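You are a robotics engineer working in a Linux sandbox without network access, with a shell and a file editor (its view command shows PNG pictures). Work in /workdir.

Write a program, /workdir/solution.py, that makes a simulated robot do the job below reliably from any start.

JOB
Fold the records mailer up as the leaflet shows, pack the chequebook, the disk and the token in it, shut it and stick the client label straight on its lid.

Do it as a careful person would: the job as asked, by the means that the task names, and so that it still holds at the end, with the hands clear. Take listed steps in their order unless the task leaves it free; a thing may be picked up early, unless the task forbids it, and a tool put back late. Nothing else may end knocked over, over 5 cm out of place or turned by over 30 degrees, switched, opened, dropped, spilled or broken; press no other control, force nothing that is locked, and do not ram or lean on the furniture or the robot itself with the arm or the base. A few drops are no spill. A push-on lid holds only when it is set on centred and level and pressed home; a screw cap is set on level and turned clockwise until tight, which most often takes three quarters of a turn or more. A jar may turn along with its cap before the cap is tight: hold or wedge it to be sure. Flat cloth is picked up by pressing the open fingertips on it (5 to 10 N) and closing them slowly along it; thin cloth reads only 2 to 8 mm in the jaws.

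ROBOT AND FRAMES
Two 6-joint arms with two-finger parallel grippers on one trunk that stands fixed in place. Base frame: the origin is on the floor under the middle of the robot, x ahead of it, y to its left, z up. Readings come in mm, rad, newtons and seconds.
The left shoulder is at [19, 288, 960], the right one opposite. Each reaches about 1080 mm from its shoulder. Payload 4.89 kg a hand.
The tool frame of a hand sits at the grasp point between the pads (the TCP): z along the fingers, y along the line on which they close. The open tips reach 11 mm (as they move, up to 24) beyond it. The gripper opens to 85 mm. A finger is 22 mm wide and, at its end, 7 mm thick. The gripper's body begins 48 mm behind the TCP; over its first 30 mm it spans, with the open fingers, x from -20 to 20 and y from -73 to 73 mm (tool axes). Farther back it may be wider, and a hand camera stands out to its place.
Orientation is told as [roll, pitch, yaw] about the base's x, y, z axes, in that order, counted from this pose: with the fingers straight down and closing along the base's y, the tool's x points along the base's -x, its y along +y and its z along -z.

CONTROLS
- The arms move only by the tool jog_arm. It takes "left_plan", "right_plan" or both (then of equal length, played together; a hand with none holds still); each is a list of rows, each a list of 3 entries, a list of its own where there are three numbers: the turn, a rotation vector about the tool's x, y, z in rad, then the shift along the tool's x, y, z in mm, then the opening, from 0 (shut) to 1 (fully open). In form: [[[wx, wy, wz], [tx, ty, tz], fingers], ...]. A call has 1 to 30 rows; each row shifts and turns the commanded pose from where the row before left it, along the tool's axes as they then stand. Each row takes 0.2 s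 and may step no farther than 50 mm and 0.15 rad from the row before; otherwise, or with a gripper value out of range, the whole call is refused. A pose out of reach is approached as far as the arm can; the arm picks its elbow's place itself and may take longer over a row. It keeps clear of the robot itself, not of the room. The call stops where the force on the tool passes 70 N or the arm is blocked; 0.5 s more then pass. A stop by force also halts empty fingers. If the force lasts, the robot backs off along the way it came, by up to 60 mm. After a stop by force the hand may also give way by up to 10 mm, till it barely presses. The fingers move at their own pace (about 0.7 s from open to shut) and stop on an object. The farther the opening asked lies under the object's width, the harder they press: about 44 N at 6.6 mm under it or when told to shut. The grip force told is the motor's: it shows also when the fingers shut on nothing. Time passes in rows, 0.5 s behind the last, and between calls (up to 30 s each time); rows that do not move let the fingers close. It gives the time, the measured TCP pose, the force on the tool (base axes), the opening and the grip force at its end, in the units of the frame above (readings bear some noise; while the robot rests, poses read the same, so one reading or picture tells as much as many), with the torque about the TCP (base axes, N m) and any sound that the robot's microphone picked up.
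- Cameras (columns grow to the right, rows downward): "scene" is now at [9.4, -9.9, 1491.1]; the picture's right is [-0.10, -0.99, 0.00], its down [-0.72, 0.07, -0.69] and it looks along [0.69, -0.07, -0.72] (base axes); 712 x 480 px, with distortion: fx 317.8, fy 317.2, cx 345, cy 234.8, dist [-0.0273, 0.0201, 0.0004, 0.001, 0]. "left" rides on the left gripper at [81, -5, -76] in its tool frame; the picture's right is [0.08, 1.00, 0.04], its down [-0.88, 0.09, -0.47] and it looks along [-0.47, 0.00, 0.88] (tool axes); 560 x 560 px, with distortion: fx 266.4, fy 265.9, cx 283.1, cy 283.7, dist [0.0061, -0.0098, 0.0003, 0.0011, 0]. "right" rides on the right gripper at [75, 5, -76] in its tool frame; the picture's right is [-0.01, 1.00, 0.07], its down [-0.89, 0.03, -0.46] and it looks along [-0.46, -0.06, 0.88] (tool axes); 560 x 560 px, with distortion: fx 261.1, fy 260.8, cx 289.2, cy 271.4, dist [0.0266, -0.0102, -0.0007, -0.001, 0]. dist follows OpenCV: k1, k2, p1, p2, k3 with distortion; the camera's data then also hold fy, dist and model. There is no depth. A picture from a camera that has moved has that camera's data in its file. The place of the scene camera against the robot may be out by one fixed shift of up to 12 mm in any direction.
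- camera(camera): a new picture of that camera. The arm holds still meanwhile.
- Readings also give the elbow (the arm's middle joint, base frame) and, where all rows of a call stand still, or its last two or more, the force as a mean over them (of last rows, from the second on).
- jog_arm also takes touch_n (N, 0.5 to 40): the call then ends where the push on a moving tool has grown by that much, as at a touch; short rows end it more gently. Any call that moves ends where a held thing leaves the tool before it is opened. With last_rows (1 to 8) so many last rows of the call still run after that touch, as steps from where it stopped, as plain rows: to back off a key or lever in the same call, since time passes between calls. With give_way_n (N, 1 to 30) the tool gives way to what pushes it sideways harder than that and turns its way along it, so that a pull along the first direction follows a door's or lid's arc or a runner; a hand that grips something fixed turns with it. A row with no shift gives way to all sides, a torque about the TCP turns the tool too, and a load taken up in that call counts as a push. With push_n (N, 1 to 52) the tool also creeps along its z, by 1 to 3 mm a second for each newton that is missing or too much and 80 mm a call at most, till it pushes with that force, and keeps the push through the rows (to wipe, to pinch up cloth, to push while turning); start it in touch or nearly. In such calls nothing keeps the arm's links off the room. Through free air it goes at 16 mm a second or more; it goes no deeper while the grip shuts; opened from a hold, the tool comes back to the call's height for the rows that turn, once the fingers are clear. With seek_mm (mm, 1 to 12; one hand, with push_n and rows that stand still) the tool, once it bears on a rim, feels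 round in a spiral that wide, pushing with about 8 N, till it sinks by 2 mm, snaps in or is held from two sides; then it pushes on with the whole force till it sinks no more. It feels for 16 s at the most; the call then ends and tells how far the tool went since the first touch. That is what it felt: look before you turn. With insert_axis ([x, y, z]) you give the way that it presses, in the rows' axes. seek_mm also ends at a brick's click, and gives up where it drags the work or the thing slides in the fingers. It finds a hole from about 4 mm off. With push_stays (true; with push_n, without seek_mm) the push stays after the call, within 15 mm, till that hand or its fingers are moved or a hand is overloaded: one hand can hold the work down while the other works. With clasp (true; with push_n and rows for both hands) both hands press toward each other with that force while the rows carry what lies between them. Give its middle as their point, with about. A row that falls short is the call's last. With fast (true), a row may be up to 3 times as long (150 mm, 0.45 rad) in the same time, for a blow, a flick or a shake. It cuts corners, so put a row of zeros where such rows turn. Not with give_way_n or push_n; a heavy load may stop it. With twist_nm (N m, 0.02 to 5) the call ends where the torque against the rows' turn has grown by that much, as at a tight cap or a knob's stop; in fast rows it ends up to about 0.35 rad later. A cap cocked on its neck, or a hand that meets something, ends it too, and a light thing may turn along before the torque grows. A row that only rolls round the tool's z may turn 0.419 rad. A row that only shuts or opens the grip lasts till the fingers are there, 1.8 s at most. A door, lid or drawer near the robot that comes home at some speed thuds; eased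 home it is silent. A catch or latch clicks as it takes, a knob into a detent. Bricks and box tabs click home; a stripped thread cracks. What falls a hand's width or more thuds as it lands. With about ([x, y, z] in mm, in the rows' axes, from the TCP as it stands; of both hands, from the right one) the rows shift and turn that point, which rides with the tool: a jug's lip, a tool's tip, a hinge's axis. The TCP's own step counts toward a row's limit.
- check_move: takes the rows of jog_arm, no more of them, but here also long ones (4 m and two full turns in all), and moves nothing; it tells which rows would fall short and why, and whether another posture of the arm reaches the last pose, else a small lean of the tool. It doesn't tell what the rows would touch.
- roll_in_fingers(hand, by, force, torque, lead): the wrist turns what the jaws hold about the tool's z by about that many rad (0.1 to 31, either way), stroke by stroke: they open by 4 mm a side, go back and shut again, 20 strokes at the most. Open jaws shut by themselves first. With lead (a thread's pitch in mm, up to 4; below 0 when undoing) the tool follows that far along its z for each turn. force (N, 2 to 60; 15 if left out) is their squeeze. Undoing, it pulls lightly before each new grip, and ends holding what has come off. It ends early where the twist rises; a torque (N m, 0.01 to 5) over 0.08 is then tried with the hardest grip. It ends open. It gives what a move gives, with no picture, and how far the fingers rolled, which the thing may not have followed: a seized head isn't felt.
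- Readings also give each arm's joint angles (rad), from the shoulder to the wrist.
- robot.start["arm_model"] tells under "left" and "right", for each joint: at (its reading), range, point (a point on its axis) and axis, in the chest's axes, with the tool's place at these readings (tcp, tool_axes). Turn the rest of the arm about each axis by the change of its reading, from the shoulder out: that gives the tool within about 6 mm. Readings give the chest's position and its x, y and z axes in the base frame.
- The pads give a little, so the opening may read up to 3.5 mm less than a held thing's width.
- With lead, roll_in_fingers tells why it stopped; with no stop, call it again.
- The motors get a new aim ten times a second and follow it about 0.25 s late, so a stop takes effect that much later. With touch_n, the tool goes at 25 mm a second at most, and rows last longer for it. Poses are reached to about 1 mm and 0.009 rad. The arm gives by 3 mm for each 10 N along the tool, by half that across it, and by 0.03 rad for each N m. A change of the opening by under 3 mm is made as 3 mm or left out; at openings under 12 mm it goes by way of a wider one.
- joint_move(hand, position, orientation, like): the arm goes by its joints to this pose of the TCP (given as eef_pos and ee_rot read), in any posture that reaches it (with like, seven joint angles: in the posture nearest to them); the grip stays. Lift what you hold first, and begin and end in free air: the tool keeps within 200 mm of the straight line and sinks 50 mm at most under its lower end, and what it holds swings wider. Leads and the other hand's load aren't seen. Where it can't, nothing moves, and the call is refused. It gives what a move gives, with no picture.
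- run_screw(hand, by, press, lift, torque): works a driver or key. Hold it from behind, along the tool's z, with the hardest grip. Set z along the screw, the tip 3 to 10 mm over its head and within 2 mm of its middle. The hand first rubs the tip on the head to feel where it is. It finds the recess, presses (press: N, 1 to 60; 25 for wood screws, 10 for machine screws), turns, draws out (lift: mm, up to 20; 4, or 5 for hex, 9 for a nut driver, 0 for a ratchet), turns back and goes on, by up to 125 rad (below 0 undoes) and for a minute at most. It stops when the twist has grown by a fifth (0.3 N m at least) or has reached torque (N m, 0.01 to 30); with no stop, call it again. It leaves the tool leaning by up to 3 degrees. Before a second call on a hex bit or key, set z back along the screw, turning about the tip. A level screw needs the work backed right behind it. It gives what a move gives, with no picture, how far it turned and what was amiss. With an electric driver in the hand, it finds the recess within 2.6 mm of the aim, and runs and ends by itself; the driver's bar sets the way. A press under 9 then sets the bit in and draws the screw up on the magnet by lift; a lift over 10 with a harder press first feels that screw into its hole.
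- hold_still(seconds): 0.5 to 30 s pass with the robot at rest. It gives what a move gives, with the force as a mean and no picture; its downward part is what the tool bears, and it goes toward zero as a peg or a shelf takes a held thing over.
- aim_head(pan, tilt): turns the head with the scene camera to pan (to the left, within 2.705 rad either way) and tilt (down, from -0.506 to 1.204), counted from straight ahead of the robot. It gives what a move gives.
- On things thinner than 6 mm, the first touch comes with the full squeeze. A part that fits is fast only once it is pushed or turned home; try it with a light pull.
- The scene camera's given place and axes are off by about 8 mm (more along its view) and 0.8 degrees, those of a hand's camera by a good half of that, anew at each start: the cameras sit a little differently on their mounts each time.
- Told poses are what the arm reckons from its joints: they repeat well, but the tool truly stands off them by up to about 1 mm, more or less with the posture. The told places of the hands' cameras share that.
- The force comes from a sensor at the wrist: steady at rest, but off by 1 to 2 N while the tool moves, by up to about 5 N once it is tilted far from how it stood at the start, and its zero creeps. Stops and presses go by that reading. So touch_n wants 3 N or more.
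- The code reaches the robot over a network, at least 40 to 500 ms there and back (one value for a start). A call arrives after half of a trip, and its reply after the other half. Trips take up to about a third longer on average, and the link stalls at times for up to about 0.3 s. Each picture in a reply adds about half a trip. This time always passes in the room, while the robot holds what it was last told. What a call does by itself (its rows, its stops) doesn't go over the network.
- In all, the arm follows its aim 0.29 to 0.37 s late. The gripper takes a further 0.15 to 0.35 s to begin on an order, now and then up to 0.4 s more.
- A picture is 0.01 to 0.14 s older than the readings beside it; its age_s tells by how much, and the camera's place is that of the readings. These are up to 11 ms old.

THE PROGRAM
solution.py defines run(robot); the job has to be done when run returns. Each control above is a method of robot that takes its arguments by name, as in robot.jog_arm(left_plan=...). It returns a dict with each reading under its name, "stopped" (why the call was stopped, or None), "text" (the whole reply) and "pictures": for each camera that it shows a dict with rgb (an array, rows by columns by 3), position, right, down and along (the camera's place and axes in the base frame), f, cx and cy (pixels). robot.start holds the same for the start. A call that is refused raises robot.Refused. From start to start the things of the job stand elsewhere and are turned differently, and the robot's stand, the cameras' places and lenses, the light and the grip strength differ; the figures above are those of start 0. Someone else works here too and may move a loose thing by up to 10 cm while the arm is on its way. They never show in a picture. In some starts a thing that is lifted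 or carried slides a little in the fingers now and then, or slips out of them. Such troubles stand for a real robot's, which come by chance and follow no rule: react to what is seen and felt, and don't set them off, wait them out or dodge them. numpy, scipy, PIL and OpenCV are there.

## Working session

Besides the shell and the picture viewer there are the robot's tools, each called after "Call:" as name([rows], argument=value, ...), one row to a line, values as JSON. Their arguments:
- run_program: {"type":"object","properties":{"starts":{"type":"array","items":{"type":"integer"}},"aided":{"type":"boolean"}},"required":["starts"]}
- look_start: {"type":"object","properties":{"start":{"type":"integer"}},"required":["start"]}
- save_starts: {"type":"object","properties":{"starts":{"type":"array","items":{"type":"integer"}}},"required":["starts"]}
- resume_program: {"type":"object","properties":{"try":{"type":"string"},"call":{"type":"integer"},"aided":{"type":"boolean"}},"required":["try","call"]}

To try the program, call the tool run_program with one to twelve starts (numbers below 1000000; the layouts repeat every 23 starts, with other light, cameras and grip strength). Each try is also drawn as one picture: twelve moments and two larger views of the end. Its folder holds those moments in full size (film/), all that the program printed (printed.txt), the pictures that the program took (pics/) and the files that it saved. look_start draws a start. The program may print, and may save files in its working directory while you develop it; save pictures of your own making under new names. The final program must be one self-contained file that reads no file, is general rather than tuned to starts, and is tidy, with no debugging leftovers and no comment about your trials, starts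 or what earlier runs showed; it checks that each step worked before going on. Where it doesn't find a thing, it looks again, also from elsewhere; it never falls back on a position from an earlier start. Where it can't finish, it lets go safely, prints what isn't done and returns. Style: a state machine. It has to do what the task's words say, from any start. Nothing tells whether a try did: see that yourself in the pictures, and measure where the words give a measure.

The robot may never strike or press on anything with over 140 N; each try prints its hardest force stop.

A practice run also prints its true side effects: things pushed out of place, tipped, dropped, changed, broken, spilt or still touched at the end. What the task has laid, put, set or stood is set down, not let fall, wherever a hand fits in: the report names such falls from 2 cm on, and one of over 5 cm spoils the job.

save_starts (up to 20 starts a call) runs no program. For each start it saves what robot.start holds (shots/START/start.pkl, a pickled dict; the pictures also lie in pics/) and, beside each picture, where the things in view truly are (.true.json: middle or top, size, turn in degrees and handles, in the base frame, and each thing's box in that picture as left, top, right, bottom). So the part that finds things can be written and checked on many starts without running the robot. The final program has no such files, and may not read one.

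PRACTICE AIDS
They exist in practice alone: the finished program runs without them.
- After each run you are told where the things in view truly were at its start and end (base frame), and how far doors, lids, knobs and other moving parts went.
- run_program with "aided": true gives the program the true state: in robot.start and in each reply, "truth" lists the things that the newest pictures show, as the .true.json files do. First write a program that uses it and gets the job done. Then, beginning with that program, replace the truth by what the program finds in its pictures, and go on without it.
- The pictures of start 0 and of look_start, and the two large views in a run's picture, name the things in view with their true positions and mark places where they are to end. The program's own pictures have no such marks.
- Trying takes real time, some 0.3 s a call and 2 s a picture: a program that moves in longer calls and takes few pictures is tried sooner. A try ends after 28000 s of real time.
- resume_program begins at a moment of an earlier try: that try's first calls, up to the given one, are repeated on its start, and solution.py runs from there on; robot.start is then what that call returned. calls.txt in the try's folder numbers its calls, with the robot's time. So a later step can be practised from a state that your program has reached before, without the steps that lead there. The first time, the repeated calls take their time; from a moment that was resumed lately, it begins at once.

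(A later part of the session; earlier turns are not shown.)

View /workdir/tmp/v.png

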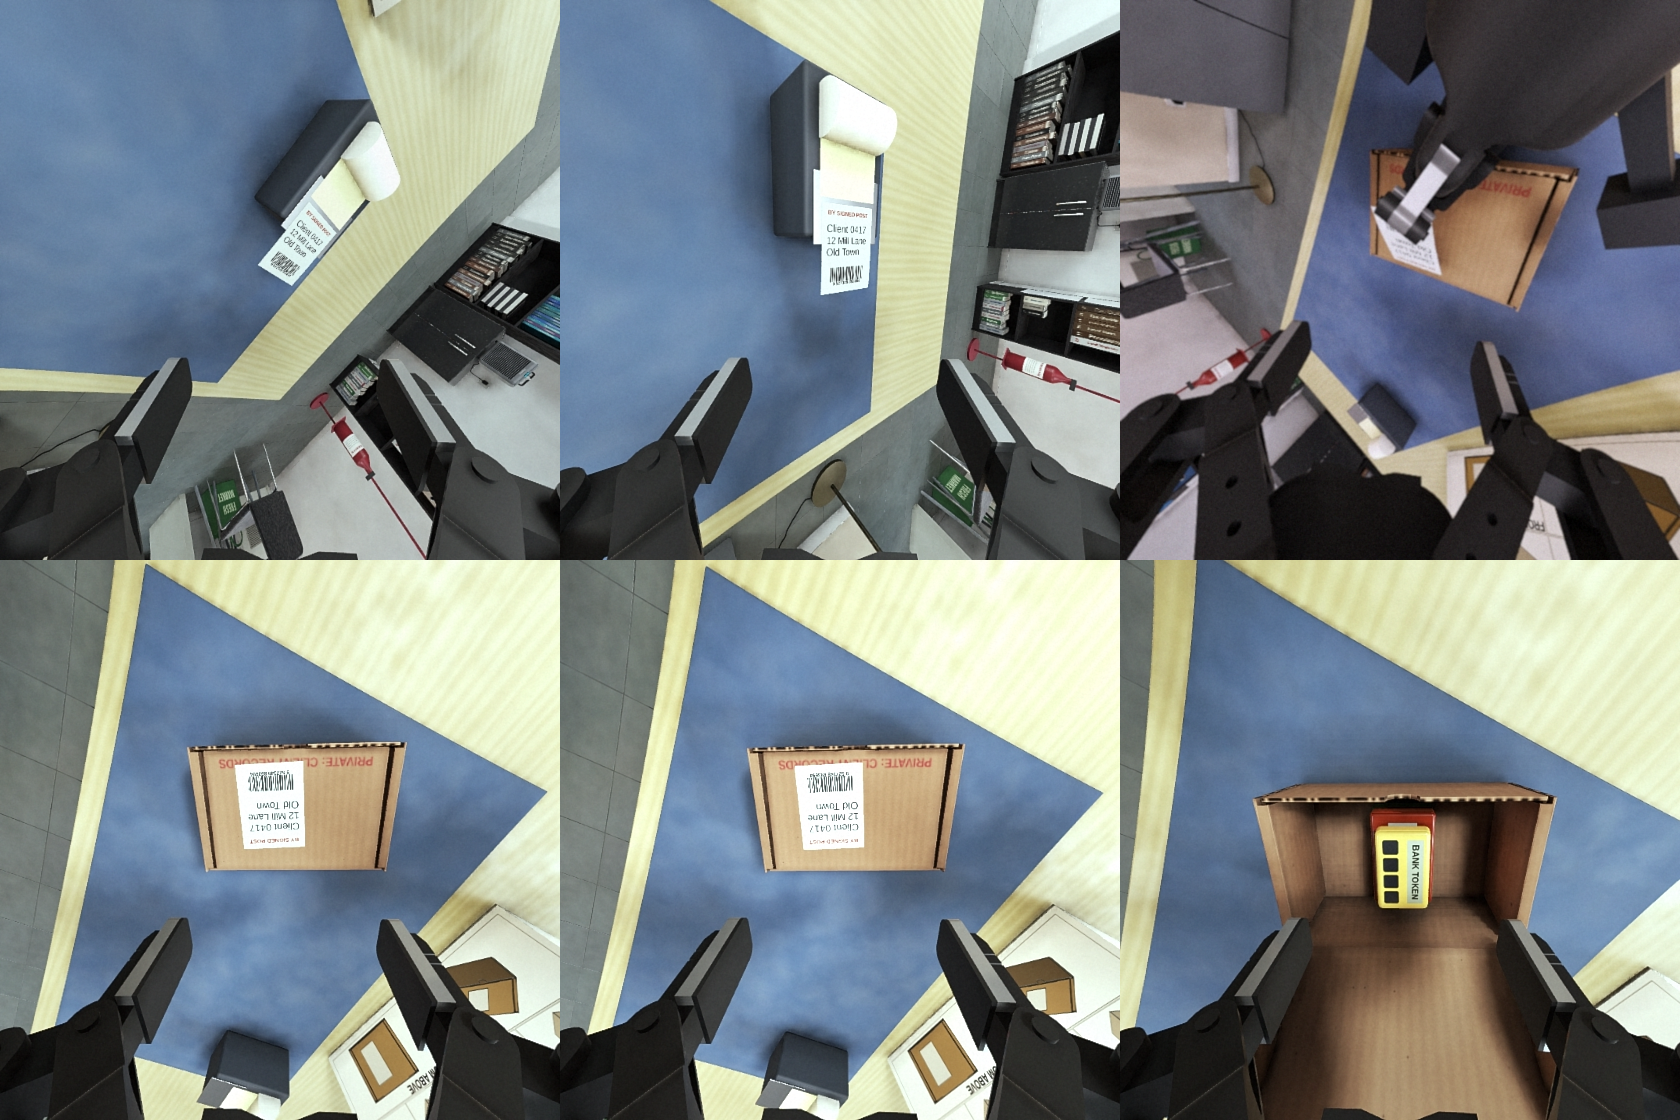

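View /workdir/tmp/v2.png

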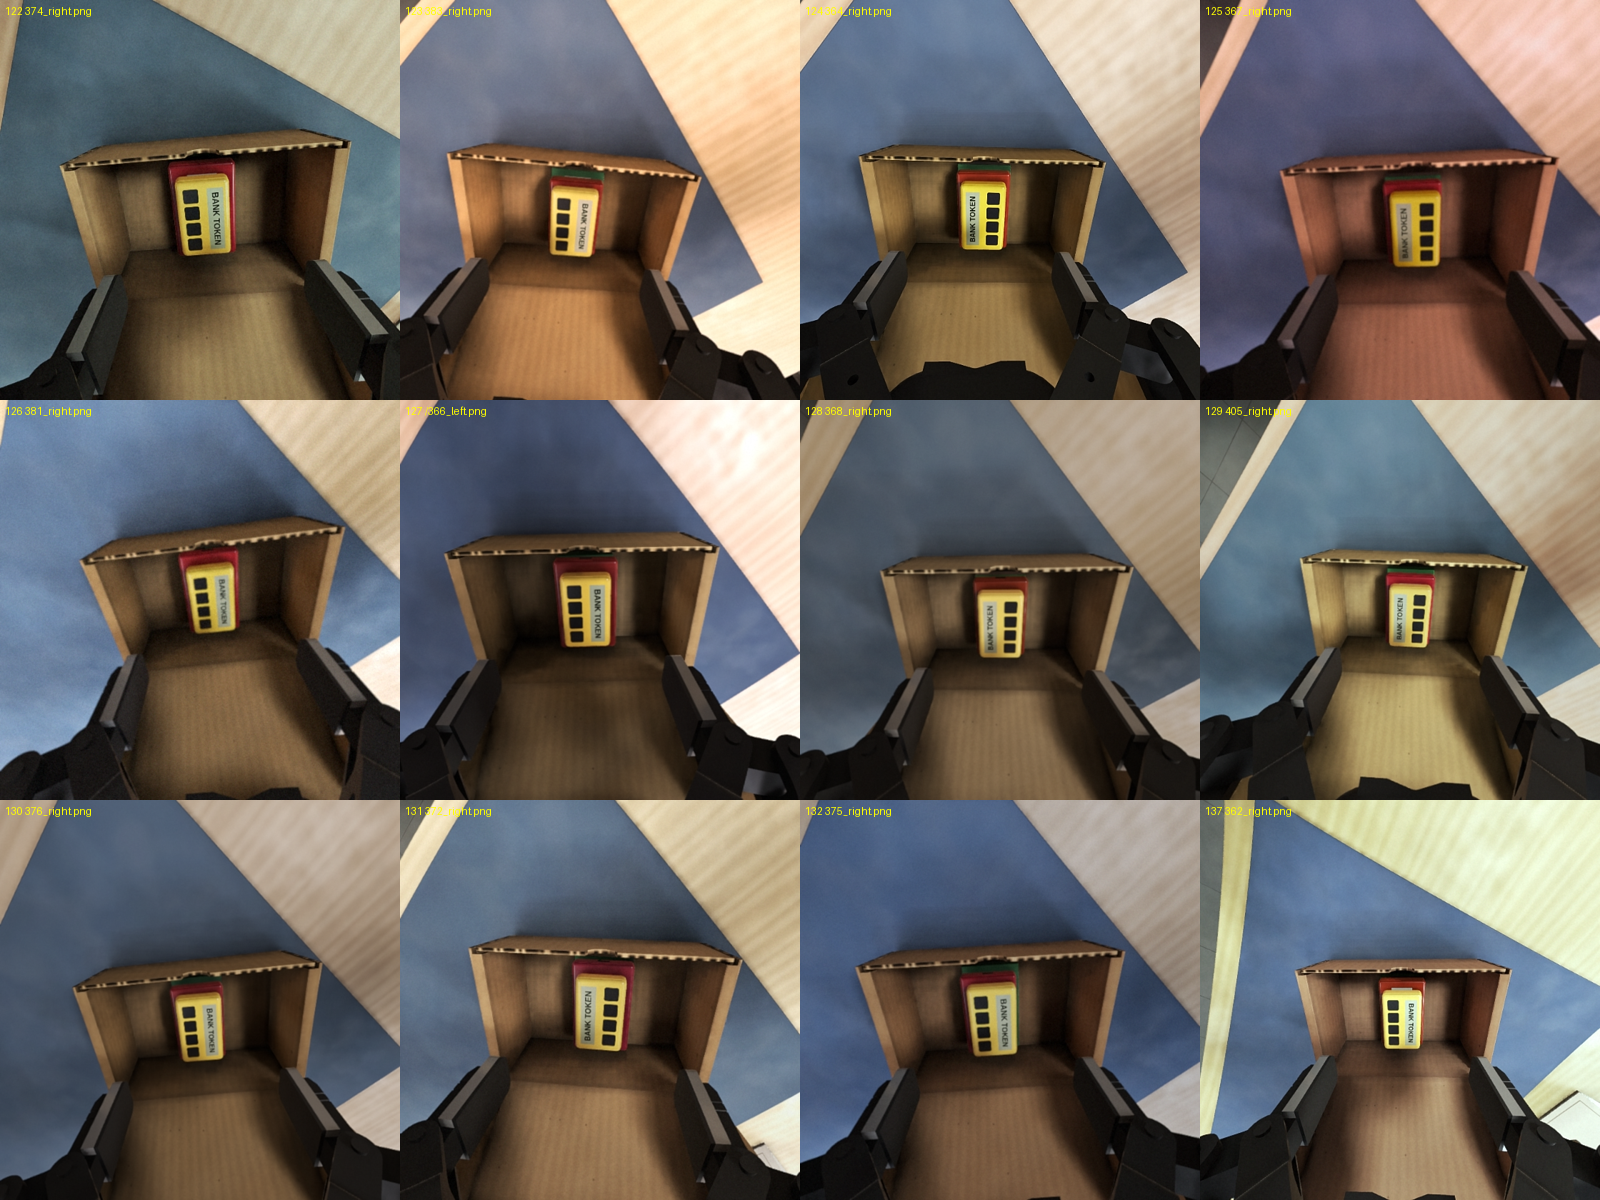

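```bash
cd /workdir && cat src/d_eyes.py && cat dev/overlay.py && python3 dev/mk.py
```

```text
# ---------------------------------------------------------------- finding things

ITEM_SIZES = {'chequebook': (91, 53, 15), 'disk': (86, 53, 16), 'token': (70, 42, 16)}
DESK_LEVEL = shift(800, 0, 740)            # where the search for the blank begins
NEUTRAL_TINT = (0.015, 0.05)               # midway between card and desk pad, without a colour cast
ORIGIN = values_of(np.eye(4))


def block(size):
    return np.ones((size, size), np.uint8)


def closed(image, width):
    """The image with all dips filled that are narrower than `width` pixels."""
    return cv2.morphologyEx(cv2.medianBlur(image.astype(np.float32), 3), cv2.MORPH_CLOSE, block(2 * int(width / 2) + 1))


class Eyes:
    """Finds the things of the job. The flat blank on its blue pad is the gauge for places and colours."""

    def __init__(self, robot):
        self.robot = robot
        self.mounts = {camera: np.zeros(6) for camera in CAMERAS}
        self.tints = {}
        self.pad = None

    def shot(self, camera):
        return Shot(camera, self.robot.camera(camera=camera)['pictures'][camera], self.mounts[camera])

    def on_pad(self, shot):
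        return shot.mask(pad_shape(values_of(self.pad)), -3)

    def warmth(self, shot):
        """0 for the pad's tint, 1 for the card's."""
        card, pad = self.tints[shot.camera]
        return (shot.tint - pad) @ (card - pad) / max((card - pad) @ (card - pad), 1e-3)

    def find_blank(self):
        """The flat blank's rough place, and with it the pad's, from the head's camera."""
        shot = self.shot('scene')
        warm = shot.tint.sum(-1)
        warm = np.clip(warm - np.median(warm), -0.5, 0.5)
        contrast, blank = shot.search(warm, mailer_shape(ORIGIN), DESK_LEVEL, (1400, 1800), 8, range(0, 360, 6), 30)
        require(contrast > 0.25, 'the flat mailer is not in view')
        slabs = mailer_shape(values_of(blank))
        self.tints['scene'] = shot.tint_of(shot.mask(slabs, -2)), shot.tint_of(shot.mask(slabs, 8) & ~shot.mask(slabs, 3))
        fit = self.fit_blank([shot], blank, dict(x=50, y=50, z=30, yaw=10))
        blank = place_of(fit.refine((8, 6, 4, 3, 3)))
        blue = np.maximum(ramp(self.warmth(shot), 0.45, 0.15), shot.mask(mailer_shape(fit.values), 2))
        contrast, self.pad = shot.search(blue, pad_shape(ORIGIN), shift(*blank[:3, 3]), (1400, 1400), 10, range(-90, 90, 3), 30)
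        require(fit.match > 0.6 and contrast > 0.5, 'the flat mailer and its pad are not in full view')
        return blank

    def fit_blank(self, shots, blank, spread):
        return Fit(mailer_shape, values_of(blank), spread, shots, lambda shot: ramp(self.warmth(shot), 0.3, 0.85))

    def calibrate(self, shots, blank, doubt):
        """Place the blank, the pad and the cameras' mounts so that all shots agree; `doubt` is that of the height."""
        slabs = mailer_shape(values_of(blank))
        for camera in CAMERAS:
            self.tints[camera] = np.mean([(shot.tint_of(shot.mask(slabs, -3)), shot.tint_of(self.on_pad(shot) & ~shot.mask(slabs, 3)))
                                          for shot in shots if shot.camera == camera], 0)
        fit = self.fit_blank(shots, blank, dict(x=50, y=50, z=doubt, yaw=10))
        blank = place_of(fit.refine((30, 24, 18, 12, 8, 6, 4, 3, 3, 3), CAMERAS))
        require(fit.match > 0.6, 'the cameras do not agree on the flat mailer')
        fit = Fit(pad_shape, dict(values_of(self.pad), z=blank[2, 3]), dict(x=50, y=50, yaw=10), shots,
                  lambda shot: ramp(self.warmth(shot), 0.45, 0.15))
        self.pad = place_of(fit.refine((30, 20, 12, 8, 5, 3)))
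        return blank

    def desk_edge(self, shot):
        """The x, in the pad's frame, at which the desk ends toward the robot."""
        strip = self.pad @ level(-570, 0, -PAD_THICKNESS, 180)
        view = shot.from_above(np.dstack([shot.light, 3 * shot.tint]), strip, (330, 400), 5)
        change = np.linalg.norm(np.median(view[:, 3:] - view[:, :-3], 0), axis=-1)
        return -417 - 5 * np.argmax(np.append(change, 1) > 0.12)

    def card(self, shot, slabs):
        """How like the mailer each pixel is: warm in tint, and of a colour that the desk beside it lacks."""
        warm, near = ramp(self.warmth(shot), 0.45, 0.8), shot.mask(slabs, 45)
        card = near & (warm > 0.9) & (self.on_pad(shot) | shot.mask(slabs, -4))
        desk = near & (warm > 0.3) & ~card & ~shot.mask(slabs, 6)
        colours = np.dstack([(shot.light - 2.5) / 0.1, (shot.tint - self.tints[shot.camera][0] + 0.3) / 0.025])
        bins = np.clip(colours, 0, 31).astype(int) @ (32 ** 2, 32, 1)
        of_card, of_desk = (gaussian_filter(np.bincount(bins[part], minlength=32 ** 3).reshape(32, 32, 32) * 1.0, 0.7).ravel()
                            for part in (card, desk))
        return warm * cv2.GaussianBlur(((of_card + 0.5) / (of_card + of_desk + 0.7))[bins], (0, 0), 0.8)

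    def mailer(self, box, folds, loose, cameras):
        """The mailer's fit, from where it was last seen; the creases in `loose` may stand well off `folds`."""
        guess, shots = dict(folds, tilt=0, rock=0, **values_of(box)), [self.shot(camera) for camera in cameras]
        spread = dict({name: 10 if name in loose else 1 for name in CREASES}, x=20, y=20, yaw=10, tilt=0.7)
        if 0 < folds['back wall'] < 45:
            spread['rock'] = 8             # the lid may outweigh the rest
        fits = []
        for _ in range(4):
            fit = Fit(mailer_shape, guess, spread, shots, lambda shot: self.card(shot, mailer_shape(guess)))
            place = place_of(fit.refine((20, 14, 10, 7, 5, 4, 3, 3)))
            fits.append(fit)
            if fit.match < 0.45:
                guess = fit.slide((40, 20, 20, 10, 10, 5))
            elif apart(place, place_of(guess))[0] > 12:
                guess = dict(guess, **values_of(place))
            else:
                return fit
        fit = max(fits, key=lambda fit: fit.match)
        require(fit.match > 0.33, 'the mailer does not look as it should')
        return fit

    def marks(self, shot, name, scale):
        """Each thing that the item is known by: a shape, how like it each pixel is, and its grain in mm.

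        The chequebook is green and the disk red. The token may be no yellower than the desk, and glare may hide its keypad.
        """
        red, yellow = np.moveaxis(shot.tint - np.mean(self.tints[shot.camera], 0) + NEUTRAL_TINT, -1, 0)
        paints = {'chequebook': ramp(np.minimum(-red, yellow + 0.05), 0.05, 0.4),
                  'disk': ramp(red - np.clip(yellow / 2, 0, 0.3), 0.15, 0.5) * ramp(shot.rgb @ (1, -1, 0), 25, 60)}
        if name == 'token':
            yellow = np.maximum(yellow - abs(red), 0)
            yield keypad_shape, ramp(closed(yellow, 20 * scale) - yellow, 0.03, 0.3), 2
            others = cv2.dilate(ramp(sum(paints.values()), 0.05, 0.45), block(5))
            busy = cv2.morphologyEx(shot.light, cv2.MORPH_GRADIENT, block(9 if shot.camera == 'scene' else 15))
            wood = np.clip(np.percentile(yellow, 85), 0.1, 0.25)
            paints['token'] = ramp(yellow - wood, 0, 0.3) * ramp(busy, 0.15, 0.4) * (1 - others)
        for shape in (item_shape, cover_shape) if name == 'chequebook' else (item_shape,):
            yield shape, closed(paints[name], 16 * scale), 4

    def item(self, shot, name, plane, size):
        """The item's values, if the shot shows it standing on this patch of the plane."""
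        length, width, height = ITEM_SIZES[name]
        unplaced, top = dict(ORIGIN, length=length, width=width, height=height), shift(0, 0, 0.9 * height) @ plane
        fits = []
        for shape, like, grain in self.marks(shot, name, shot.focus[0] / apart(shot.eye(), plane)[0]):
            contrast, place = shot.search(like, shape(unplaced), top, size, grain, range(0, 180, 3 * grain), grain ** 2)
            guess = {**unplaced, **values_of(place), 'z': plane[2, 3]}
            fit = Fit(shape, guess, dict(x=20, y=20, yaw=20, length=4, width=grain - 1), [shot], lambda _: like)
            fit.refine((2.5 * grain, 2 * grain, 4, 4, 3))
            if contrast > 0.17 and fit.match > 0.5:
                fits.append(fit)
        return max(fits, key=lambda fit: fit.match).values if fits else None

    def dispenser(self):
        """The rough place of the label, at the front of the dispenser's dark body."""
        shot = self.shot('scene')
        on_pad = self.on_pad(shot)
        dark = ramp(shot.rgb[..., 2] / np.median(shot.rgb[on_pad, 2]), 0.75, 0.55) * on_pad
        contrast, body = shot.search(dark, [slab(centred(90, 150), 0, 0)], self.pad @ shift(0, 0, 35), PAD_SIZE, 5, [0], 25)
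        require(contrast > 0.4, 'the label dispenser is not in view')
        away = unit((body - shot.eye())[:3, 3] * (1, 1, 0))
        return shift(*45 * away) @ body @ shift(0, -70, 35)

    def label(self, shots, outline, near, span, **spread):
        """The label's values, if it lies within `span` of the values `near`; `outline` is the part that stands out."""
        def shape(values, outline=outline):
            return [apply(label_frame(values), slab(outline, 0, 0))]

        def white(shot):
            return np.log(shot.rgb.min(-1) + 10)

        def paper(shot):
            face = shot.mask(shape(guess, 0.85 * LABEL))
            return np.maximum(face, ramp(white(shot) - np.percentile(np.append(white(shot)[face], 0), 80), -0.45, -0.1))
        last = shots[-1]
        ground = cv2.morphologyEx(white(last), cv2.MORPH_CLOSE, block(7))
        score = ramp(ground - np.median(ground[self.on_pad(last)]), 0, 0.7)
        contrast, place = last.search(score, [slab(LABEL, 0, 0)], label_frame(near), (100 + 2 * span,) * 2, 2, [0], 12)
        dx, dy = (place - label_frame(near))[:2, 3]
        guess = dict(near, x=near['x'] + dx, y=near['y'] + dy)
        fit = Fit(shape, guess, dict(spread, x=20, y=20, yaw=10), shots, paper)
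        fit.refine((12, 8, 6, 4, 3, 3))
        return fit.values if contrast > 0.2 and fit.match > 0.55 else None




# ======== practice overlay
import pickle, base64, sys, traceback
LOG = open('log.txt', 'w'); TAIL = []; say = print
def print(*a, **k):
    say(*a, **k, file=LOG, flush=True); TAIL.append(' '.join(map(str, a)))
np.set_printoptions(precision=1, suppress=True, linewidth=200)
SHORT = {'front wall': 'F', 'back wall': 'B', 'lid': 'Lid', 'tuck flap': 'Tk', 'left lid wing': 'LW', 'right lid wing': 'RW',
         'left front ear': 'LFe', 'right front ear': 'RFe', 'left back ear': 'LBe', 'right back ear': 'RBe',
         'left outer wall': 'LO', 'left wall top': 'LT', 'left inner wall': 'LI', 'right outer wall': 'RO', 'right wall top': 'RT', 'right inner wall': 'RI'}
def wrap(a, period=360): return (a + period / 2) % period - period / 2
def truth(r): return {t['name']: t for t in r.get('truth', [])}
LOCAL = {'left front ear': (-114, -92), 'front wall': (0, -93.1), 'left wall top': (-163.5, 0), 'left outer wall': (-125.4, 0), 'left inner wall': (-200.7, 0),
         'right front ear': (114, -92), 'left lid wing': (-105, 185.6), 'right lid wing': (105, 185.6), 'left back ear': (-114, 92.2), 'right back ear': (114, 92.2),
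         'right outer wall': (125.4, 0), 'back wall': (0, 93.7), 'tuck flap': (0, 273.7), 'lid': (0, 185.6), 'right wall top': (163.5, 0), 'right inner wall': (200.7, 0)}
def flat_truth(r):
    d = truth(r); m = d['records mailer']
    A = [(0, 0)]; B = [m['centre'][:2]]
    for k, v in LOCAL.items():
        t = d.get('records mailer ' + k)
        if t and abs(t['centre'][2] - m['centre'][2]) < 3: A.append(v); B.append(t['centre'][:2])
    A = np.array(A, float); B = np.array(B, float)
    a = (A - A.mean(0)) @ [1, 1j]; c = (B - B.mean(0)) @ [1, 1j]
    yaw = np.degrees(np.angle((c * a.conj()).sum())) if len(A) > 2 else m['yaw']
    z = (m['foot_top_z'][0] + m['centre'][2] - 1.5 + m['foot_top_z'][1] - 3) / 3
    return level(*(B.mean(0) - turn(Z, yaw)[:2, :2] @ A.mean(0)), z, yaw)
STD = ('time_s', 'left_', 'right_', 'chest', 'head', 'left joints', 'right joints', 'stopped')
class Spy:
    def __init__(s, robot):
        s.r = robot; s.start = dict(robot.start); s.Refused = robot.Refused; s.n = CALL0; s.job = None; s.ang = {}; s.m = None; s.T = {}
    def __getattr__(s, name):
        def call(**kw):
            r = getattr(s.r, name)(**kw); s.n += 1
            if name == 'jog_arm' and not QUIET: s.log(r, [h for h in HANDS if h + '_plan' in kw][0])
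            if name == 'camera' and not QUIET:
                s.T.update(truth(r)); c = kw['camera']; p = dict(r['pictures'][c]); p['png'] = cv2.imencode('.png', p.pop('rgb'))[1]
                pickle.dump(dict(pics={c: p}, truth=truth(r), poses={h: s.job.arms.pose(h) for h in HANDS}), open(f'pic_{s.n:03d}.pkl', 'wb'))
            return r
        return call
    def log(s, r, h):
        f = sys._getframe(); names = []
        while f:
            if isinstance(f.f_locals.get('self'), Job) and f.f_code.co_name not in ('stroke', 'run', 'over', 'reach', 'new'): names.append(f'{f.f_code.co_name[:9]}:{f.f_lineno - f.f_code.co_firstlineno}')
            f = f.f_back
        M = s.job.box if s.job.box is not None else np.eye(4)
        T = pose(Rotation.from_euler('xyz', r[h + '_ee_rot']).as_matrix() @ np.diag([-1., 1, -1]), r[h + '_eef_pos'])
        tip = apply(inv(M) @ T, (0, 0, tip_reach(min(85, r[h + '_finger_gap'])))); F = M[:3, :3].T @ r[h + '_contact_force']
        d = truth(r); o = []
        m = d.get('records mailer')
        if m:
            q = apply(inv(M), m['centre']) - (0, 0, 1.5); t = f"M({q[0]:.0f},{q[1]:.0f},{q[2]:.0f} y{wrap(m['yaw'] - yaw_of(M)):.0f} t{m['tilt']})".replace('-0', '0')
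            if t != s.m: o.append(t); s.m = t
        for k, v in SHORT.items():
            t = d.get('records mailer ' + k)
            fine = v in ('RT', 'RI', 'LT', 'LI')
            if t and abs(t['now'] - s.ang.get(v, 0)) > (0.4 if fine else 1.2): s.ang[v] = t['now']; o.append(f"{v}={t['now']:.{int(fine)}f}")
        ex = [l for l in r['text'].split('\n') if l and not l.startswith(STD)]
        print(s.n, names[0] if names else '', h[0].upper(), '%.0f,%.0f,%.0f' % tuple(tip), 'F%.0f,%.0f,%.0f' % tuple(F.round() + 0), 'g%.1f' % r[h + '_finger_gap'], *o, (r['stopped'] or '')[18:60], *[e[:90] for e in ex])
_LAST = [0, None]; _search, _refine = Shot.search, Fit.refine
def _s(self, *a):
    out = _search(self, *a); _LAST[0] = out[0]; return out
def _r(self, *a):
    _LAST[1] = self; _ALL.append((_LAST[0], self)); del _ALL[:-3]; return _refine(self, *a)
_ALL = []; _item = Eyes.item
def _i(self, *a):
    v = _item(self, *a)
    for c, f in _ALL:
        if f.values is v: _LAST[:] = c, f
    return v
Eyes.item = _i
Shot.search, Fit.refine, Eyes.last = _s, _r, _LAST
def _spy_eyes():
    def wrap_(name, report):
        old = getattr(Eyes, name)
        def new(self, *a, **k):
            out = old(self, *a, **k)
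            try: print(self.robot.n, 'EYE', name, report(self, out, *a))
            except Exception as e: print('report failed', name, repr(e))
            return out
        setattr(Eyes, name, new)
    def err(self, name, T, period=360):
        t = self.robot.T.get(name)
        return '' if not t or 'yaw' not in t else 'err %.1f %.1f %.1f y%.1f' % (*apply(inv(T), t['centre']), wrap(t['yaw'] - yaw_of(T), period))
    at = lambda self, T: 'pad %.0f %.0f %.1f y%.0f ' % (*(inv(self.pad) @ T)[:3, 3], yaw_of(inv(self.pad) @ T))
    wrap_('calibrate', lambda s, B, *a: 'z %.1f ' % B[2, 3] + err(s, 'records mailer', B @ shift(0, 0, 1.5)))
    wrap_('desk_edge', lambda s, x, *a: x)
    wrap_('mailer', lambda s, f, box, folds, loose, cams: 'match %.2f moved %.1f %.1f y%.1f ' % (f.match, *(inv(box) @ place_of(f.values))[:2, 3], yaw_of(inv(box) @ place_of(f.values))) + err(s, 'records mailer', place_of(f.values) @ shift(0, 0, 1.5)) + ''.join(' %s=%.0f' % (SHORT[c.replace('wing', 'lid wing')], f.values[c]) for c in CREASES if c in loose))
    wrap_('item', lambda s, v, shot, name, *a: f'{name} {bool(v)} c%.2f m%.2f w%.0f ' % (s.last[0], s.last[1].match, s.last[1].values['width']) + at(s, place_of(s.last[1].values)) + err(s, name, place_of(s.last[1].values) @ shift(0, 0, 8), 180))
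    wrap_('label', lambda s, v, *a: f'{bool(v)} c%.2f m%.2f droop %.0f ' % (s.last[0], s.last[1].match, s.last[1].values['droop']) + 'off %.1f %.1f %.1f y%.1f ' % (*(inv(place_of(a[2])) @ place_of(s.last[1].values))[:3, 3], s.last[1].values['yaw'] - a[2]['yaw']) + err(s, 'client label', label_frame(s.last[1].values)))
if not QUIET: _spy_eyes()
def run(robot):
    spy = Spy(robot); state = 'find_blank'
    if SAVED:
        d = pickle.loads(base64.b64decode(SAVED)); spy.start.update(d['start'])
        job = Job.__new__(Job); job.arms = Arms.__new__(Arms); job.eyes = Eyes.__new__(Eyes)
        job.__dict__.update(d['job']); job.arms.__dict__.update(d['arms']); job.eyes.__dict__.update(d['eyes'])
        job.arms.__dict__.setdefault('clicks', 0); job.arms.__dict__.setdefault('carrying', set())
        job.robot = job.arms.robot = job.eyes.robot = spy; state = FIRST or d['state']
    else:
        job = Job(spy)
    spy.job = job
    keep = lambda o, *no: {k: v for k, v in o.items() if k not in no}
    class Stop(BaseException): pass
    def wrapped(name, fn):
        def go():
            print(f"== {name} call {spy.n} t={job.arms.reply['time_s']:.0f}")
            if not QUIET:
                a = keep(job.arms.__dict__, 'robot'); a['reply'] = keep(a['reply'], 'pictures')
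                pickle.dump(dict(state=name, call=spy.n, start=keep(spy.start, 'pictures', 'truth'), job={k: v for k, v in keep(job.__dict__, 'arms', 'eyes', 'robot', 'surveyed').items() if not callable(v)},
                                 arms=a, eyes=keep(job.eyes.__dict__, 'robot', 'last')), open(f'at_{name}.pkl', 'wb'))
            if STOP and name in STOP.split(","): raise Stop
            return fn()
        return go
    for name in STATES: setattr(job, name, wrapped(name, getattr(job, name)))
    try: job.run(state)
    except Stop: pass
    except Trouble as e: print('TROUBLE', e)
    print('END', ' '.join(f'{k}={v:.0f}' for k, v in spy.ang.items()))
    say([l for l in TAIL if l.startswith('==')][-1], *[l[:150] for l in TAIL if re.match(r'TROUBLE|Not done|[a-z_]+: ', l)], sep='\n')
```

Call:
run_program(starts=[137], aided=true)

```text
start 137: the program ran to its end; ended at 898 s after 398 calls; force stops 0; side effects: none; picture: runs/085_start137/film.png
truly, at the start (base frame, mm): records mailer middle [826.0, -272.0, 735.0], turned -1.0 degrees; chequebook middle [483.0, -172.0, 741.0], turned 61.0 degrees; records mailer inside top [826.0, -268.0, 736.0], turned -1.0 degrees; disk middle [523.0, -37.0, 742.0], turned 0.0 degrees; token middle [627.0, -10.0, 741.0], turned 77.0 degrees; client label middle [1079.0, -157.0, 804.0], turned -4.0 degrees; records mailer left inner wall middle [625.0, -270.0, 735.0], turned to -0.0 degrees (shut 90.0, open 0.0); records mailer left front ear middle [711.0, -363.0, 735.0], turned to -0.0 degrees (shut 90.0, open 0.0); mailer leaflet middle [848.0, 191.0, 862.0], turned -8.0 degrees; records mailer left wall top middle [663.0, -271.0, 735.0], turned to -0.0 degrees (shut 90.0, open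 0.0); records mailer left outer wall middle [701.0, -271.0, 735.0], turned to 0.0 degrees (shut 90.0, open 0.0); records mailer left lid wing middle [723.0, -86.0, 735.0], turned to 0.0 degrees (shut 90.0, open 0.0); records mailer tuck flap middle [829.0, 1.0, 735.0], turned to -0.0 degrees (shut 90.0, open 0.0); records mailer front wall middle [825.0, -365.0, 735.0], turned to 0.0 degrees (shut 90.0, open 0.0); records mailer left back ear middle [713.0, -179.0, 735.0], turned to 0.0 degrees (shut 90.0, open 0.0)
truly, at the end (base frame, mm): client label middle [596.0, -218.0, 803.0], turned -64.0 degrees; records mailer right wall top middle [628.0, -276.0, 804.0], turned to 93.5 degrees (shut 90.0, open 0.0); records mailer left wall top middle [558.0, -115.0, 804.0], turned to 94.1 degrees (shut 90.0, open 0.0); records mailer right lid wing middle [626.0, -269.0, 776.0], turned to 89.1 degrees (shut 90.0, open 0.0); records mailer left lid wing middle [563.0, -122.0, 776.0], turned to 88.9 degrees (shut 90.0, open 0.0); records mailer right outer wall middle [629.0, -279.0, 770.0], turned to 89.6 degrees (shut 90.0, open 0.0); records mailer left outer wall middle [557.0, -112.0, 770.0], turned to 89.6 degrees (shut 90.0, open 0.0); records mailer right inner wall middle [626.0, -273.0, 770.0], turned to 85.9 degrees (shut 90.0, open 0.0); records mailer left inner wall middle [560.0, -119.0, 769.0], turned to 85.5 degrees (shut 90.0, open 0.0); records mailer lid middle [594.0, -196.0, 802.0], turned to 91.5 degrees (shut 90.0, open 0.0); records mailer front wall middle [539.0, -219.0, 769.0], turned to 89.5 degrees (shut 90.0, open 0.0); records mailer back wall middle [647.0, -173.0, 770.0], turned to 90.8 degrees (shut 90.0, open 0.0); blue desk pad middle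 [832.0, -185.0, 731.0], turned -4.0 degrees
truly, parts that move: records mailer left inner wall turns from 90 (shut) to 0 (open) degrees: -0 at the start, -0 to 118.1 on the way, 85.5 at the end; records mailer left front ear turns from 90 (shut) to 0 (open) degrees: -0 at the start, -77.7 to 172 on the way, 89.5 at the end; records mailer left wall top turns from 90 (shut) to 0 (open) degrees: -0 at the start, -0 to 95.4 on the way, 94.1 at the end; records mailer left outer wall turns from 90 (shut) to 0 (open) degrees: 0 at the start, 0 to 90.4 on the way, 89.6 at the end; records mailer left lid wing turns from 90 (shut) to 0 (open) degrees: 0 at the start, 0 to 159.9 on the way, 88.9 at the end; records mailer tuck flap turns from 90 (shut) to 0 (open) degrees: -0 at the start, -0.9 to 129 on the way, 88.1 at the end; records mailer front wall turns from 90 (shut) to 0 (open) degrees: 0 at the start, 0 to 161.3 on the way, 89.5 at the end; records mailer left back ear turns from 90 (shut) to 0 (open) degrees: 0 at the start, -76.8 to 165 on the way, 89.5 at the end
== press_label call 374 t=860
```

```bash
cd /workdir && sed -n '/== fetch_label/,$p' runs/085_start137/log.txt | cut -c1-170; cat src/c_shapes.py
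```

```text
== fetch_label call 352 t=798
353 stand_cle:3 R 368,-237,302 F0,0,0 g85.1 
355 view:4 R 165,361,204 F0,-1,0 g85.1 
356 view:4 R 162,360,206 F0,-1,0 g85.1 
358 view:4 R 164,365,166 F-1,0,0 g85.1 
359 EYE label True c0.55 m0.69 droop 0 off 2.8 4.6 0.6 y-0.3 err 0.2 -0.7 0.1 y0.4
360 fetch_lab:8 R 216,432,69 F-2,0,-1 g30.5 
361 fetch_lab:9 R 181,451,69 F-2,0,0 g30.5 
362 fetch_lab:10 R 180,452,77 F-2,3,11 g0.3 
363 fetch_lab:11 R 181,452,129 F-2,-1,-1 g0.3 
== stick_label call 363 t=826
364 stick_lab:7 R 21,-12,119 F-1,1,0 g0.3 
365 label_off:4 L -41,12,218 F0,0,0 g85.1 
366 EYE label True c0.48 m0.84 droop 35 off -4.3 9.6 -0.1 y-1.7 err 4.6 -6.3 -5.9 y2.1
367 stick_lab:9 R 24,-31,81 F-1,0,0 g0.3 M(2,0,0 y0 t0) 
368 stick_lab:10 L 19,25,87 F-1,0,-1 g0.0 
369 stick_lab:11 L 19,25,77 F-2,-1,7 g0.0 
370 stick_lab:12 R 24,-28,87 F-1,2,0 g14.0 
371 stick_lab:13 R 24,-63,88 F-1,0,0 g14.0 
372 stand_by:3 L 19,25,95 F-1,1,-2 g0.0 
373 stand_by:3 L -175,-71,293 F-1,1,0 g85.1 
374 stand_by:3 R 165,-85,293 F-1,-1,-2 g85.1 
== press_label call 374 t=860
375 label_on_:2 R 10,20,202 F0,-1,0 g85.1 
376 EYE label True c0.58 m1.00 droop 0 off 2.6 -8.5 0.0 y2.1 err 1.4 -0.1 -2.3 y0.7
377 press_lab:3 R 20,25,80 F0,0,0 g30.0 
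378 press_lab:4 R 20,25,72 F0,0,0 g30.0 LT=94.1 right hand): the force on the tool changed
379 press_lab:5 R 20,25,72 F0,-2,6 g30.0 
380 press_lab:3 R 21,5,77 F0,0,0 g30.0 
381 press_lab:3 R 21,4,80 F0,0,0 g30.0 
382 press_lab:4 R 21,5,71 F0,0,1 g30.0 right hand): the force on the tool changed
383 press_lab:5 R 21,5,71 F-2,0,7 g30.0 
384 press_lab:3 R 22,-16,77 F0,-1,0 g30.0 
385 press_lab:3 R 23,-15,81 F0,0,-1 g30.0 
386 press_lab:4 R 22,-15,70 F0,0,1 g30.0 right hand): the force on the tool changed
387 press_lab:5 R 23,-15,70 F-1,-3,7 g30.0 
388 press_lab:3 R 22,-36,77 F0,0,0 g30.0 
389 press_lab:3 R 23,-35,80 F0,-1,0 g30.0 
390 press_lab:4 R 22,-35,69 F0,0,1 g30.0 right hand): the force on the tool changed
391 press_lab:5 R 23,-35,69 F0,-3,7 g30.0 
392 label_on_:2 R 10,20,200 F0,-1,0 g85.1 
393 label_on_:2 R 10,20,203 F0,-1,0 g85.1 
394 EYE label True c0.58 m1.00 droop 0 off 2.8 -8.8 0.0 y2.1 err 1.3 0.2 -2.3 y0.7
395 stand_by:3 R 164,-85,292 F-1,-1,-1 g85.1 
398 EYE mailer match 0.92 moved 0.4 0.5 y-0.0 err 1.3 -0.1 0.2 y-0.2 Lid=93 Tk=85 LW=85 RW=85
END B=90 Lid=90 Tk=89 F=89 LBe=90 RBe=90 LFe=90 RFe=90 LO=90 RO=90 RI=86 RW=88 RT=94 LT=94 LI=86 LW=88

# ---------------------------------------------------------------- shapes, as sets of flat slabs

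def rectangle(x0, x1, y0, y1):
    return np.array([(x0, y0), (x1, y0), (x1, y1), (x0, y1)], float)


def centred(length, width):
    return rectangle(-length / 2, length / 2, -width / 2, width / 2)


def slab(outline, bottom, top):
    """The lower and the upper corner for each point of a convex outline."""
    return np.array([[(x, y, bottom), (x, y, top)] for x, y in outline], float)


def blank_panels():
    """name: (parent, way from the hinge to the panel, the hinge's distance that way, slab).

    The mailer's frame lies under the middle of its base, with x to the right and y toward the lid.
    """
    flap = [(75, 242.8), (75, 281), (72.3, 292.5), (63.5, 301.3), (51.5, 304.4)]
    panels = {'base': (None, Y, 0, centred(181.6, 118)),
              'front wall': ('base', -Y, 59, rectangle(-87.5, 87.5, -126.8, -59)),
              'back wall': ('base', Y, 59, rectangle(-87.5, 87.5, 59, 128)),
              'lid': ('back wall', Y, 128, rectangle(-79.3, 79.3, 128, 242.8)),
              'tuck flap': ('lid', Y, 242.8, flap + [(-x, y) for x, y in flap[::-1]])}
    ear = np.array([(87.5, 62), (141.5, 62), (141.5, 110), (116, 123.7), (87.5, 125.5)])
    wing = np.array([(79.3, 129), (99, 135.7), (116.5, 148), (139, 178.5), (139, 214.5), (79.3, 235.4)])
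    for side, s in SIDE.items():
        for name, parent, hinge, outline in (
                ('front ear', 'front wall', 87.5, ear * (1, -1)), ('back ear', 'back wall', 87.5, ear),
                ('wing', 'lid', 79.3, wing), ('outer wall', 'base', 90.8, rectangle(90.8, 160, -60, 60)),
                ('wall top', side + ' outer wall', 160, rectangle(160, 167.3, -56, 56)),
                ('inner wall', side + ' wall top', 167.3, [(167.3, -56), (233.3, -53), (233.3, 53), (167.3, 56)])):
            panels[f'{side} {name}'] = (parent, s * X, hinge, np.multiply(outline, (s, 1)))
    return {name: (*link, slab(outline, 0, 3)) for name, (*link, outline) in panels.items()}


PANELS = blank_panels()
CREASES = list(PANELS)[1:]
PAD_SIZE = (740, 470)
PAD_THICKNESS = 4
LABEL = centred(60, 80)
LABEL_FREE_END = rectangle(-30, 30, -40, 2)
LABEL_PINCH = (0, -26, -1)


def place_of(values):
    return level(values['x'], values['y'], values['z'], values['yaw'])


def values_of(place):
    return dict(zip('xyz', place[:3, 3]), yaw=yaw_of(place))


def rocked_back(angle):
    return turn(X, -angle, (0, 59, 1.5))


def mailer_shape(values):
    frames = {None: place_of(values) @ turn(Y, values.get('tilt', 0)) @ rocked_back(values.get('rock', 0))}
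    for name, (parent, way, hinge, _) in PANELS.items():
        fold = values.get(name, 0)
        frames[name] = frames[parent] @ turn((way[1], -way[0], 0), fold, way * hinge + 1.5 * Z) if fold else frames[parent]
    return [apply(frames[name], panel[3]) for name, panel in PANELS.items()]


def pad_shape(values):
    return [apply(place_of(values), slab(centred(*PAD_SIZE), -PAD_THICKNESS, 0))]


def label_frame(values):
    return place_of(values) @ turn(X, -values['droop'], LABEL_PINCH)


def item_shape(values):
    return [apply(place_of(values), slab(centred(values['length'], values['width']), 0, values['height']))]


def cover_shape(values, parts=(centred(1, 1),)):
    """Parts of an item's top, given as shares of its length and width."""
    top, size = place_of(values) @ shift(0, 0, values['height']), (values['length'], values['width'])
    return [apply(top, slab(part * size, 0, 0)) for part in parts]


def keypad_shape(values):
    """The token's row of keys and its display."""
    return cover_shape(values, [rectangle(-0.4, 0.4, y, y + 0.285) for y in (-0.375, 0.09)])


# ---------------------------------------------------------------- pictures, and shapes fitted to them

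def ramp(x, zero, one):
    return np.clip((x - zero) / (one - zero), 0, 1)


def normalised(vectors):
    return vectors / (np.linalg.norm(vectors, axis=-1, keepdims=True) + 1e-9)


def sample(image, pixels):
    pixels = pixels.astype(np.float32)
    return cv2.remap(image, pixels[..., 0], pixels[..., 1], cv2.INTER_LINEAR)


class Shot:
    """A picture and its camera. `mount` is how that sits off its told pose: a turn and a shift."""

    def __init__(self, camera, picture, mount):
        self.camera, self.mount = camera, mount
        axes = np.column_stack([picture[axis] for axis in ('right', 'down', 'along')])
        self.told = pose(Rotation.from_matrix(axes).as_matrix(), picture['position'])
        self.focus = (picture['f'], picture.get('fy', picture['f']))
        self.centre, self.distortion = (picture['cx'], picture['cy']), picture.get('dist', (0,) * 5)
        self.rgb = cv2.GaussianBlur(np.asarray(picture['rgb'], np.float32), (0, 0), 0.7)
        self.size = np.array(self.rgb.shape[1::-1])
        logs = np.log(self.rgb + 10)
        self.light, self.tint = logs[..., 1], logs[..., :2] - logs[..., 1:]

    def eye(self):
        return self.told @ pose(Rotation.from_rotvec(np.radians(self.mount[:3])).as_matrix(), self.mount[3:])

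    def pixels(self, points):
        seen = apply(inv(self.eye()), points)
        flat = seen[..., :2] / np.maximum(seen[..., 2:], 5)
        near = flat / np.maximum(1, np.linalg.norm(flat, axis=-1, keepdims=True) / 1.6)
        k1, k2, p1, p2, k3 = self.distortion
        r2 = (near ** 2).sum(-1, keepdims=True)
        bent = flat * (1 + r2 * (k1 + r2 * (k2 + r2 * k3))) + 2 * near * (near @ (p2, p1))[..., None] + r2 * (p2, p1)
        return bent * self.focus + self.centre

    def shows(self, pixels, margin=0):
        return ((pixels > margin) & (pixels < self.size - 1 - margin)).all(-1)

    def mask(self, slabs, grow=0):
        """The pixels that the slabs cover."""
        mask = np.zeros(self.light.shape, np.uint8)
        corners = np.round(8 * self.pixels(np.concatenate(slabs))).astype(np.int32)
        for part in np.split(corners, np.cumsum([len(s) for s in slabs])[:-1]):
            cv2.fillConvexPoly(mask, cv2.convexHull(part.reshape(-1, 2)), 1, shift=3)
        if grow:
            mask = (cv2.dilate if grow > 0 else cv2.erode)(mask, np.ones((2 * abs(grow) + 1,) * 2, np.uint8))
        return mask.view(bool)

    def tint_of(self, mask):
        require(mask.any(), f'the {self.camera} camera looks past the work')
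        return np.median(self.tint[mask], 0)

    def from_above(self, image, plane, size, cell):
        """The image as it falls on a patch round the plane's origin: columns along x, rows along y."""
        x, y = np.meshgrid(*(np.arange(-n, n + 1) * cell for n in np.floor_divide(size, 2 * cell)))
        return sample(image.astype(np.float32), self.pixels(apply(plane, np.dstack([x, y, 0 * x]))))

    def search(self, score, slabs, plane, size, cell, yaws, rim):
        """The best contrast in `score` between the slabs' outline and a rim round it, and its place on the plane."""
        view, found = self.from_above(score, plane, size, cell), []
        half = int((np.linalg.norm(np.concatenate(slabs), axis=-1).max() + rim) / cell) + 1
        for yaw in yaws:
            inside = np.zeros((2 * half + 1,) * 2, np.uint8)
            for corners in slabs:
                outline = apply(turn(Z, yaw), corners[:, 0])[:, :2] / cell + half
                cv2.fillConvexPoly(inside, np.round(8 * outline).astype(np.int32), 1, shift=3)
            around = (cv2.distanceTransform(1 - inside, cv2.DIST_L2, 3) <= rim / cell) - inside
            contrast = cv2.filter2D(view, -1, inside / inside.sum() - around / around.sum(), borderType=cv2.BORDER_REPLICATE)
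            _, best, _, at = cv2.minMaxLoc(contrast)
            found.append((best, *(at - np.floor_divide(view.shape[::-1], 2)) * cell, yaw))
        best, x, y, yaw = max(found)
        return best, plane @ level(x, y, 0, yaw)

    def contour(self, slabs, spacing=5):
        """Points on the slabs' silhouette, as weights of their corners, and the outward normals in the picture."""
        eye = self.eye()[:3, 3]
        starts = np.cumsum([0] + [len(s) for s in slabs])
        after = np.concatenate([np.roll(np.arange(a, b), -1) for a, b in zip(starts, starts[1:])])
        corners = np.concatenate(slabs) - eye
        middles = np.concatenate([np.broadcast_to(s.mean(0), s.shape) for s in slabs]) - eye
        planes = normalised(np.cross(corners, corners[after]))
        planes *= -np.sign((planes * middles).sum(-1, keepdims=True))
        rise = corners[:, 1] - corners[:, 0]
        thin = np.linalg.norm(rise, axis=1) < 5
        outer = np.where(thin, (rise * middles[:, 0]).sum(-1) < 0, (planes[:, 0] * corners[:, 1]).sum(-1) > 0).astype(int)
        counts = (np.linalg.norm(corners[after, 0] - corners[:, 0], axis=1) / spacing).astype(int)
        edge = np.repeat(np.arange(len(corners)), counts)
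        along = np.concatenate([(np.arange(n) + 0.5) / max(n, 1) for n in counts])
        weights = np.zeros((len(edge), len(corners), 2))
        weights[np.arange(len(edge)), edge, outer[edge]] = 1 - along
        weights[np.arange(len(edge)), after[edge], outer[edge]] = along
        weights = weights.reshape(len(edge), -1)
        points = weights @ corners.reshape(-1, 3)
        beside = points + planes[edge, outer[edge]] * (3.2 + 0.004 * np.linalg.norm(points, axis=1, keepdims=True))
        covered = (np.maximum.reduceat(planes @ beside.T, starts[:-1]) < 0).any((0, 1))
        pixels = self.pixels(points + eye)
        keep = ~covered & self.shows(pixels, 4)
        return weights[keep], normalised(self.pixels(beside + eye) - pixels)[keep]

    def edges(self, pixels, normals, likeness, reach):
        """How far along each normal the thing's colour ends, and how clear that is (0 to 1)."""
        steps = np.arange(-reach - 2, reach + 2.1, 0.5)
        line = np.clip(pixels[:, None] + steps[:, None] * normals[:, None], 0, self.size - 1)
        colour, like = sample(self.rgb, line), sample(likeness, line)
        drop = np.maximum(0, like[:, :-8] - like[:, 8:])
        slope = np.linalg.norm(colour[:, 2:-6] - colour[:, 6:-2], axis=-1)
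        steps = steps[4:-4]
        best = (drop * np.sqrt(slope) * np.exp(-(steps / reach) ** 2)).argmax(1)
        peak = slope ** 4 * (np.abs(steps - steps[best, None]) < 1.6) + 1e-9
        rows = np.arange(len(best))
        return peak @ steps / peak.sum(1), ramp(drop[rows, best], 0.15, 0.6) * ramp(slope[rows, best], 3, 15)


MOUNT_SPREAD = {'scene': (0.7, 0.7, 0.7, 10, 10, 14), **{hand: (0.4, 0.4, 0.4, 3, 3, 4) for hand in HANDS}}


class Fit:
    """Lays a shape over some shots. `likeness` tells for each pixel how well its colour suits the thing."""

    def __init__(self, shape, guess, spread, shots, likeness):
        self.shape, self.guess, self.spread = shape, guess, spread
        self.values = dict(guess)
        self.views = [(shot, likeness(shot).astype(np.float32)) for shot in shots]
        self.match = 0

    def cover(self, values):
        """How well the shape covers the thing's colour and no other; black pixels are the hands'."""
        slabs = self.shape(values)
        return sum((like[shot.mask(slabs) & (shot.light > 4)] - 0.5).sum() for shot, like in self.views)

    def match_if(self, name, value):
        """How well the edges would match if this one value were another."""
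        rival = copy(self)
        rival.guess = {**self.values, name: value}
        rival.values = dict(rival.guess)
        rival.refine((7, 5, 4, 3))
        return rival.match

    def slide(self, steps):
        """The guess, shifted and turned in ever finer steps to where it covers best."""
        values = self.guess
        for step in steps:
            for name, size in (('x', step), ('y', step), ('yaw', step / 2)):
                values = max(({**values, name: values[name] + k * size} for k in (0, -1, 1, -2, 2)), key=self.cover)
        return values

    def refine(self, reaches, calibrate=()):
        """Draw the silhouette onto the edges within each of `reaches` (pixels) in turn.

        The mounts of the cameras in `calibrate` are adjusted too.
        """
        names = list(self.spread)
        mounts = {shot.camera: shot.mount for shot, _ in self.views if shot.camera in calibrate}
        spread = np.concatenate([list(self.spread.values()), *(MOUNT_SPREAD[camera] for camera in mounts)])
        for reach in reaches:
            slabs = self.shape(self.values)
            variants = [slabs] + [self.shape({**self.values, name: self.values[name] + 0.01}) for name in names]
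            corners = np.array([np.concatenate(variant).reshape(-1, 3) for variant in variants])
            terms = [self.terms(shot, like, slabs, corners, reach, mounts) for shot, like in self.views]
            slopes, gaps, clear = (np.concatenate(part) for part in zip(*terms))
            off = np.concatenate([[self.values[name] - self.guess[name] for name in names], *mounts.values()])
            step = np.zeros(len(spread))
            for scale in (reach, reach / 2, reach / 4, reach / 4):
                weighted = slopes.T * clear / (1 + ((gaps - slopes @ step) / scale) ** 2) ** 2 / (1.5 * reach)
                step = np.linalg.solve(weighted @ slopes + np.diag(spread ** -2.0), weighted @ gaps - off / spread ** 2)
            self.values.update({name: self.values[name] + change for name, change in zip(names, step)})
            for mount, change in zip(mounts.values(), step[len(names):].reshape(-1, 6)):
                mount += change
            self.match = ((clear > 0.3) & (np.abs(gaps - slopes @ step) < 1.5)).sum() / max(len(gaps), 20)
        return self.values

    @staticmethod
    def terms(shot, like, slabs, corners, reach, mounts):
        """For each point of the silhouette: how it moves with each unknown, the gap to its edge, and its weight."""
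        weights, normals = shot.contour(slabs)
        if not len(weights):
            return np.zeros((0, len(corners) - 1 + 6 * len(mounts))), [], []
        points = weights @ corners
        pixels, *moved = shot.pixels(points)
        for mount in mounts.values():
            for nudge in np.eye(6) * 0.01:
                mount += nudge
                moved.append(shot.pixels(points[0]))
                mount -= nudge
        gaps, clear = shot.edges(pixels, normals, like, reach)
        nearness = 200 / np.linalg.norm(points[0] - shot.told[:3, 3], axis=1)
        return ((moved - pixels) * normals).sum(-1).T / 0.01 / np.hypot(1, nearness)[:, None], gaps / np.hypot(1, nearness), clear
```

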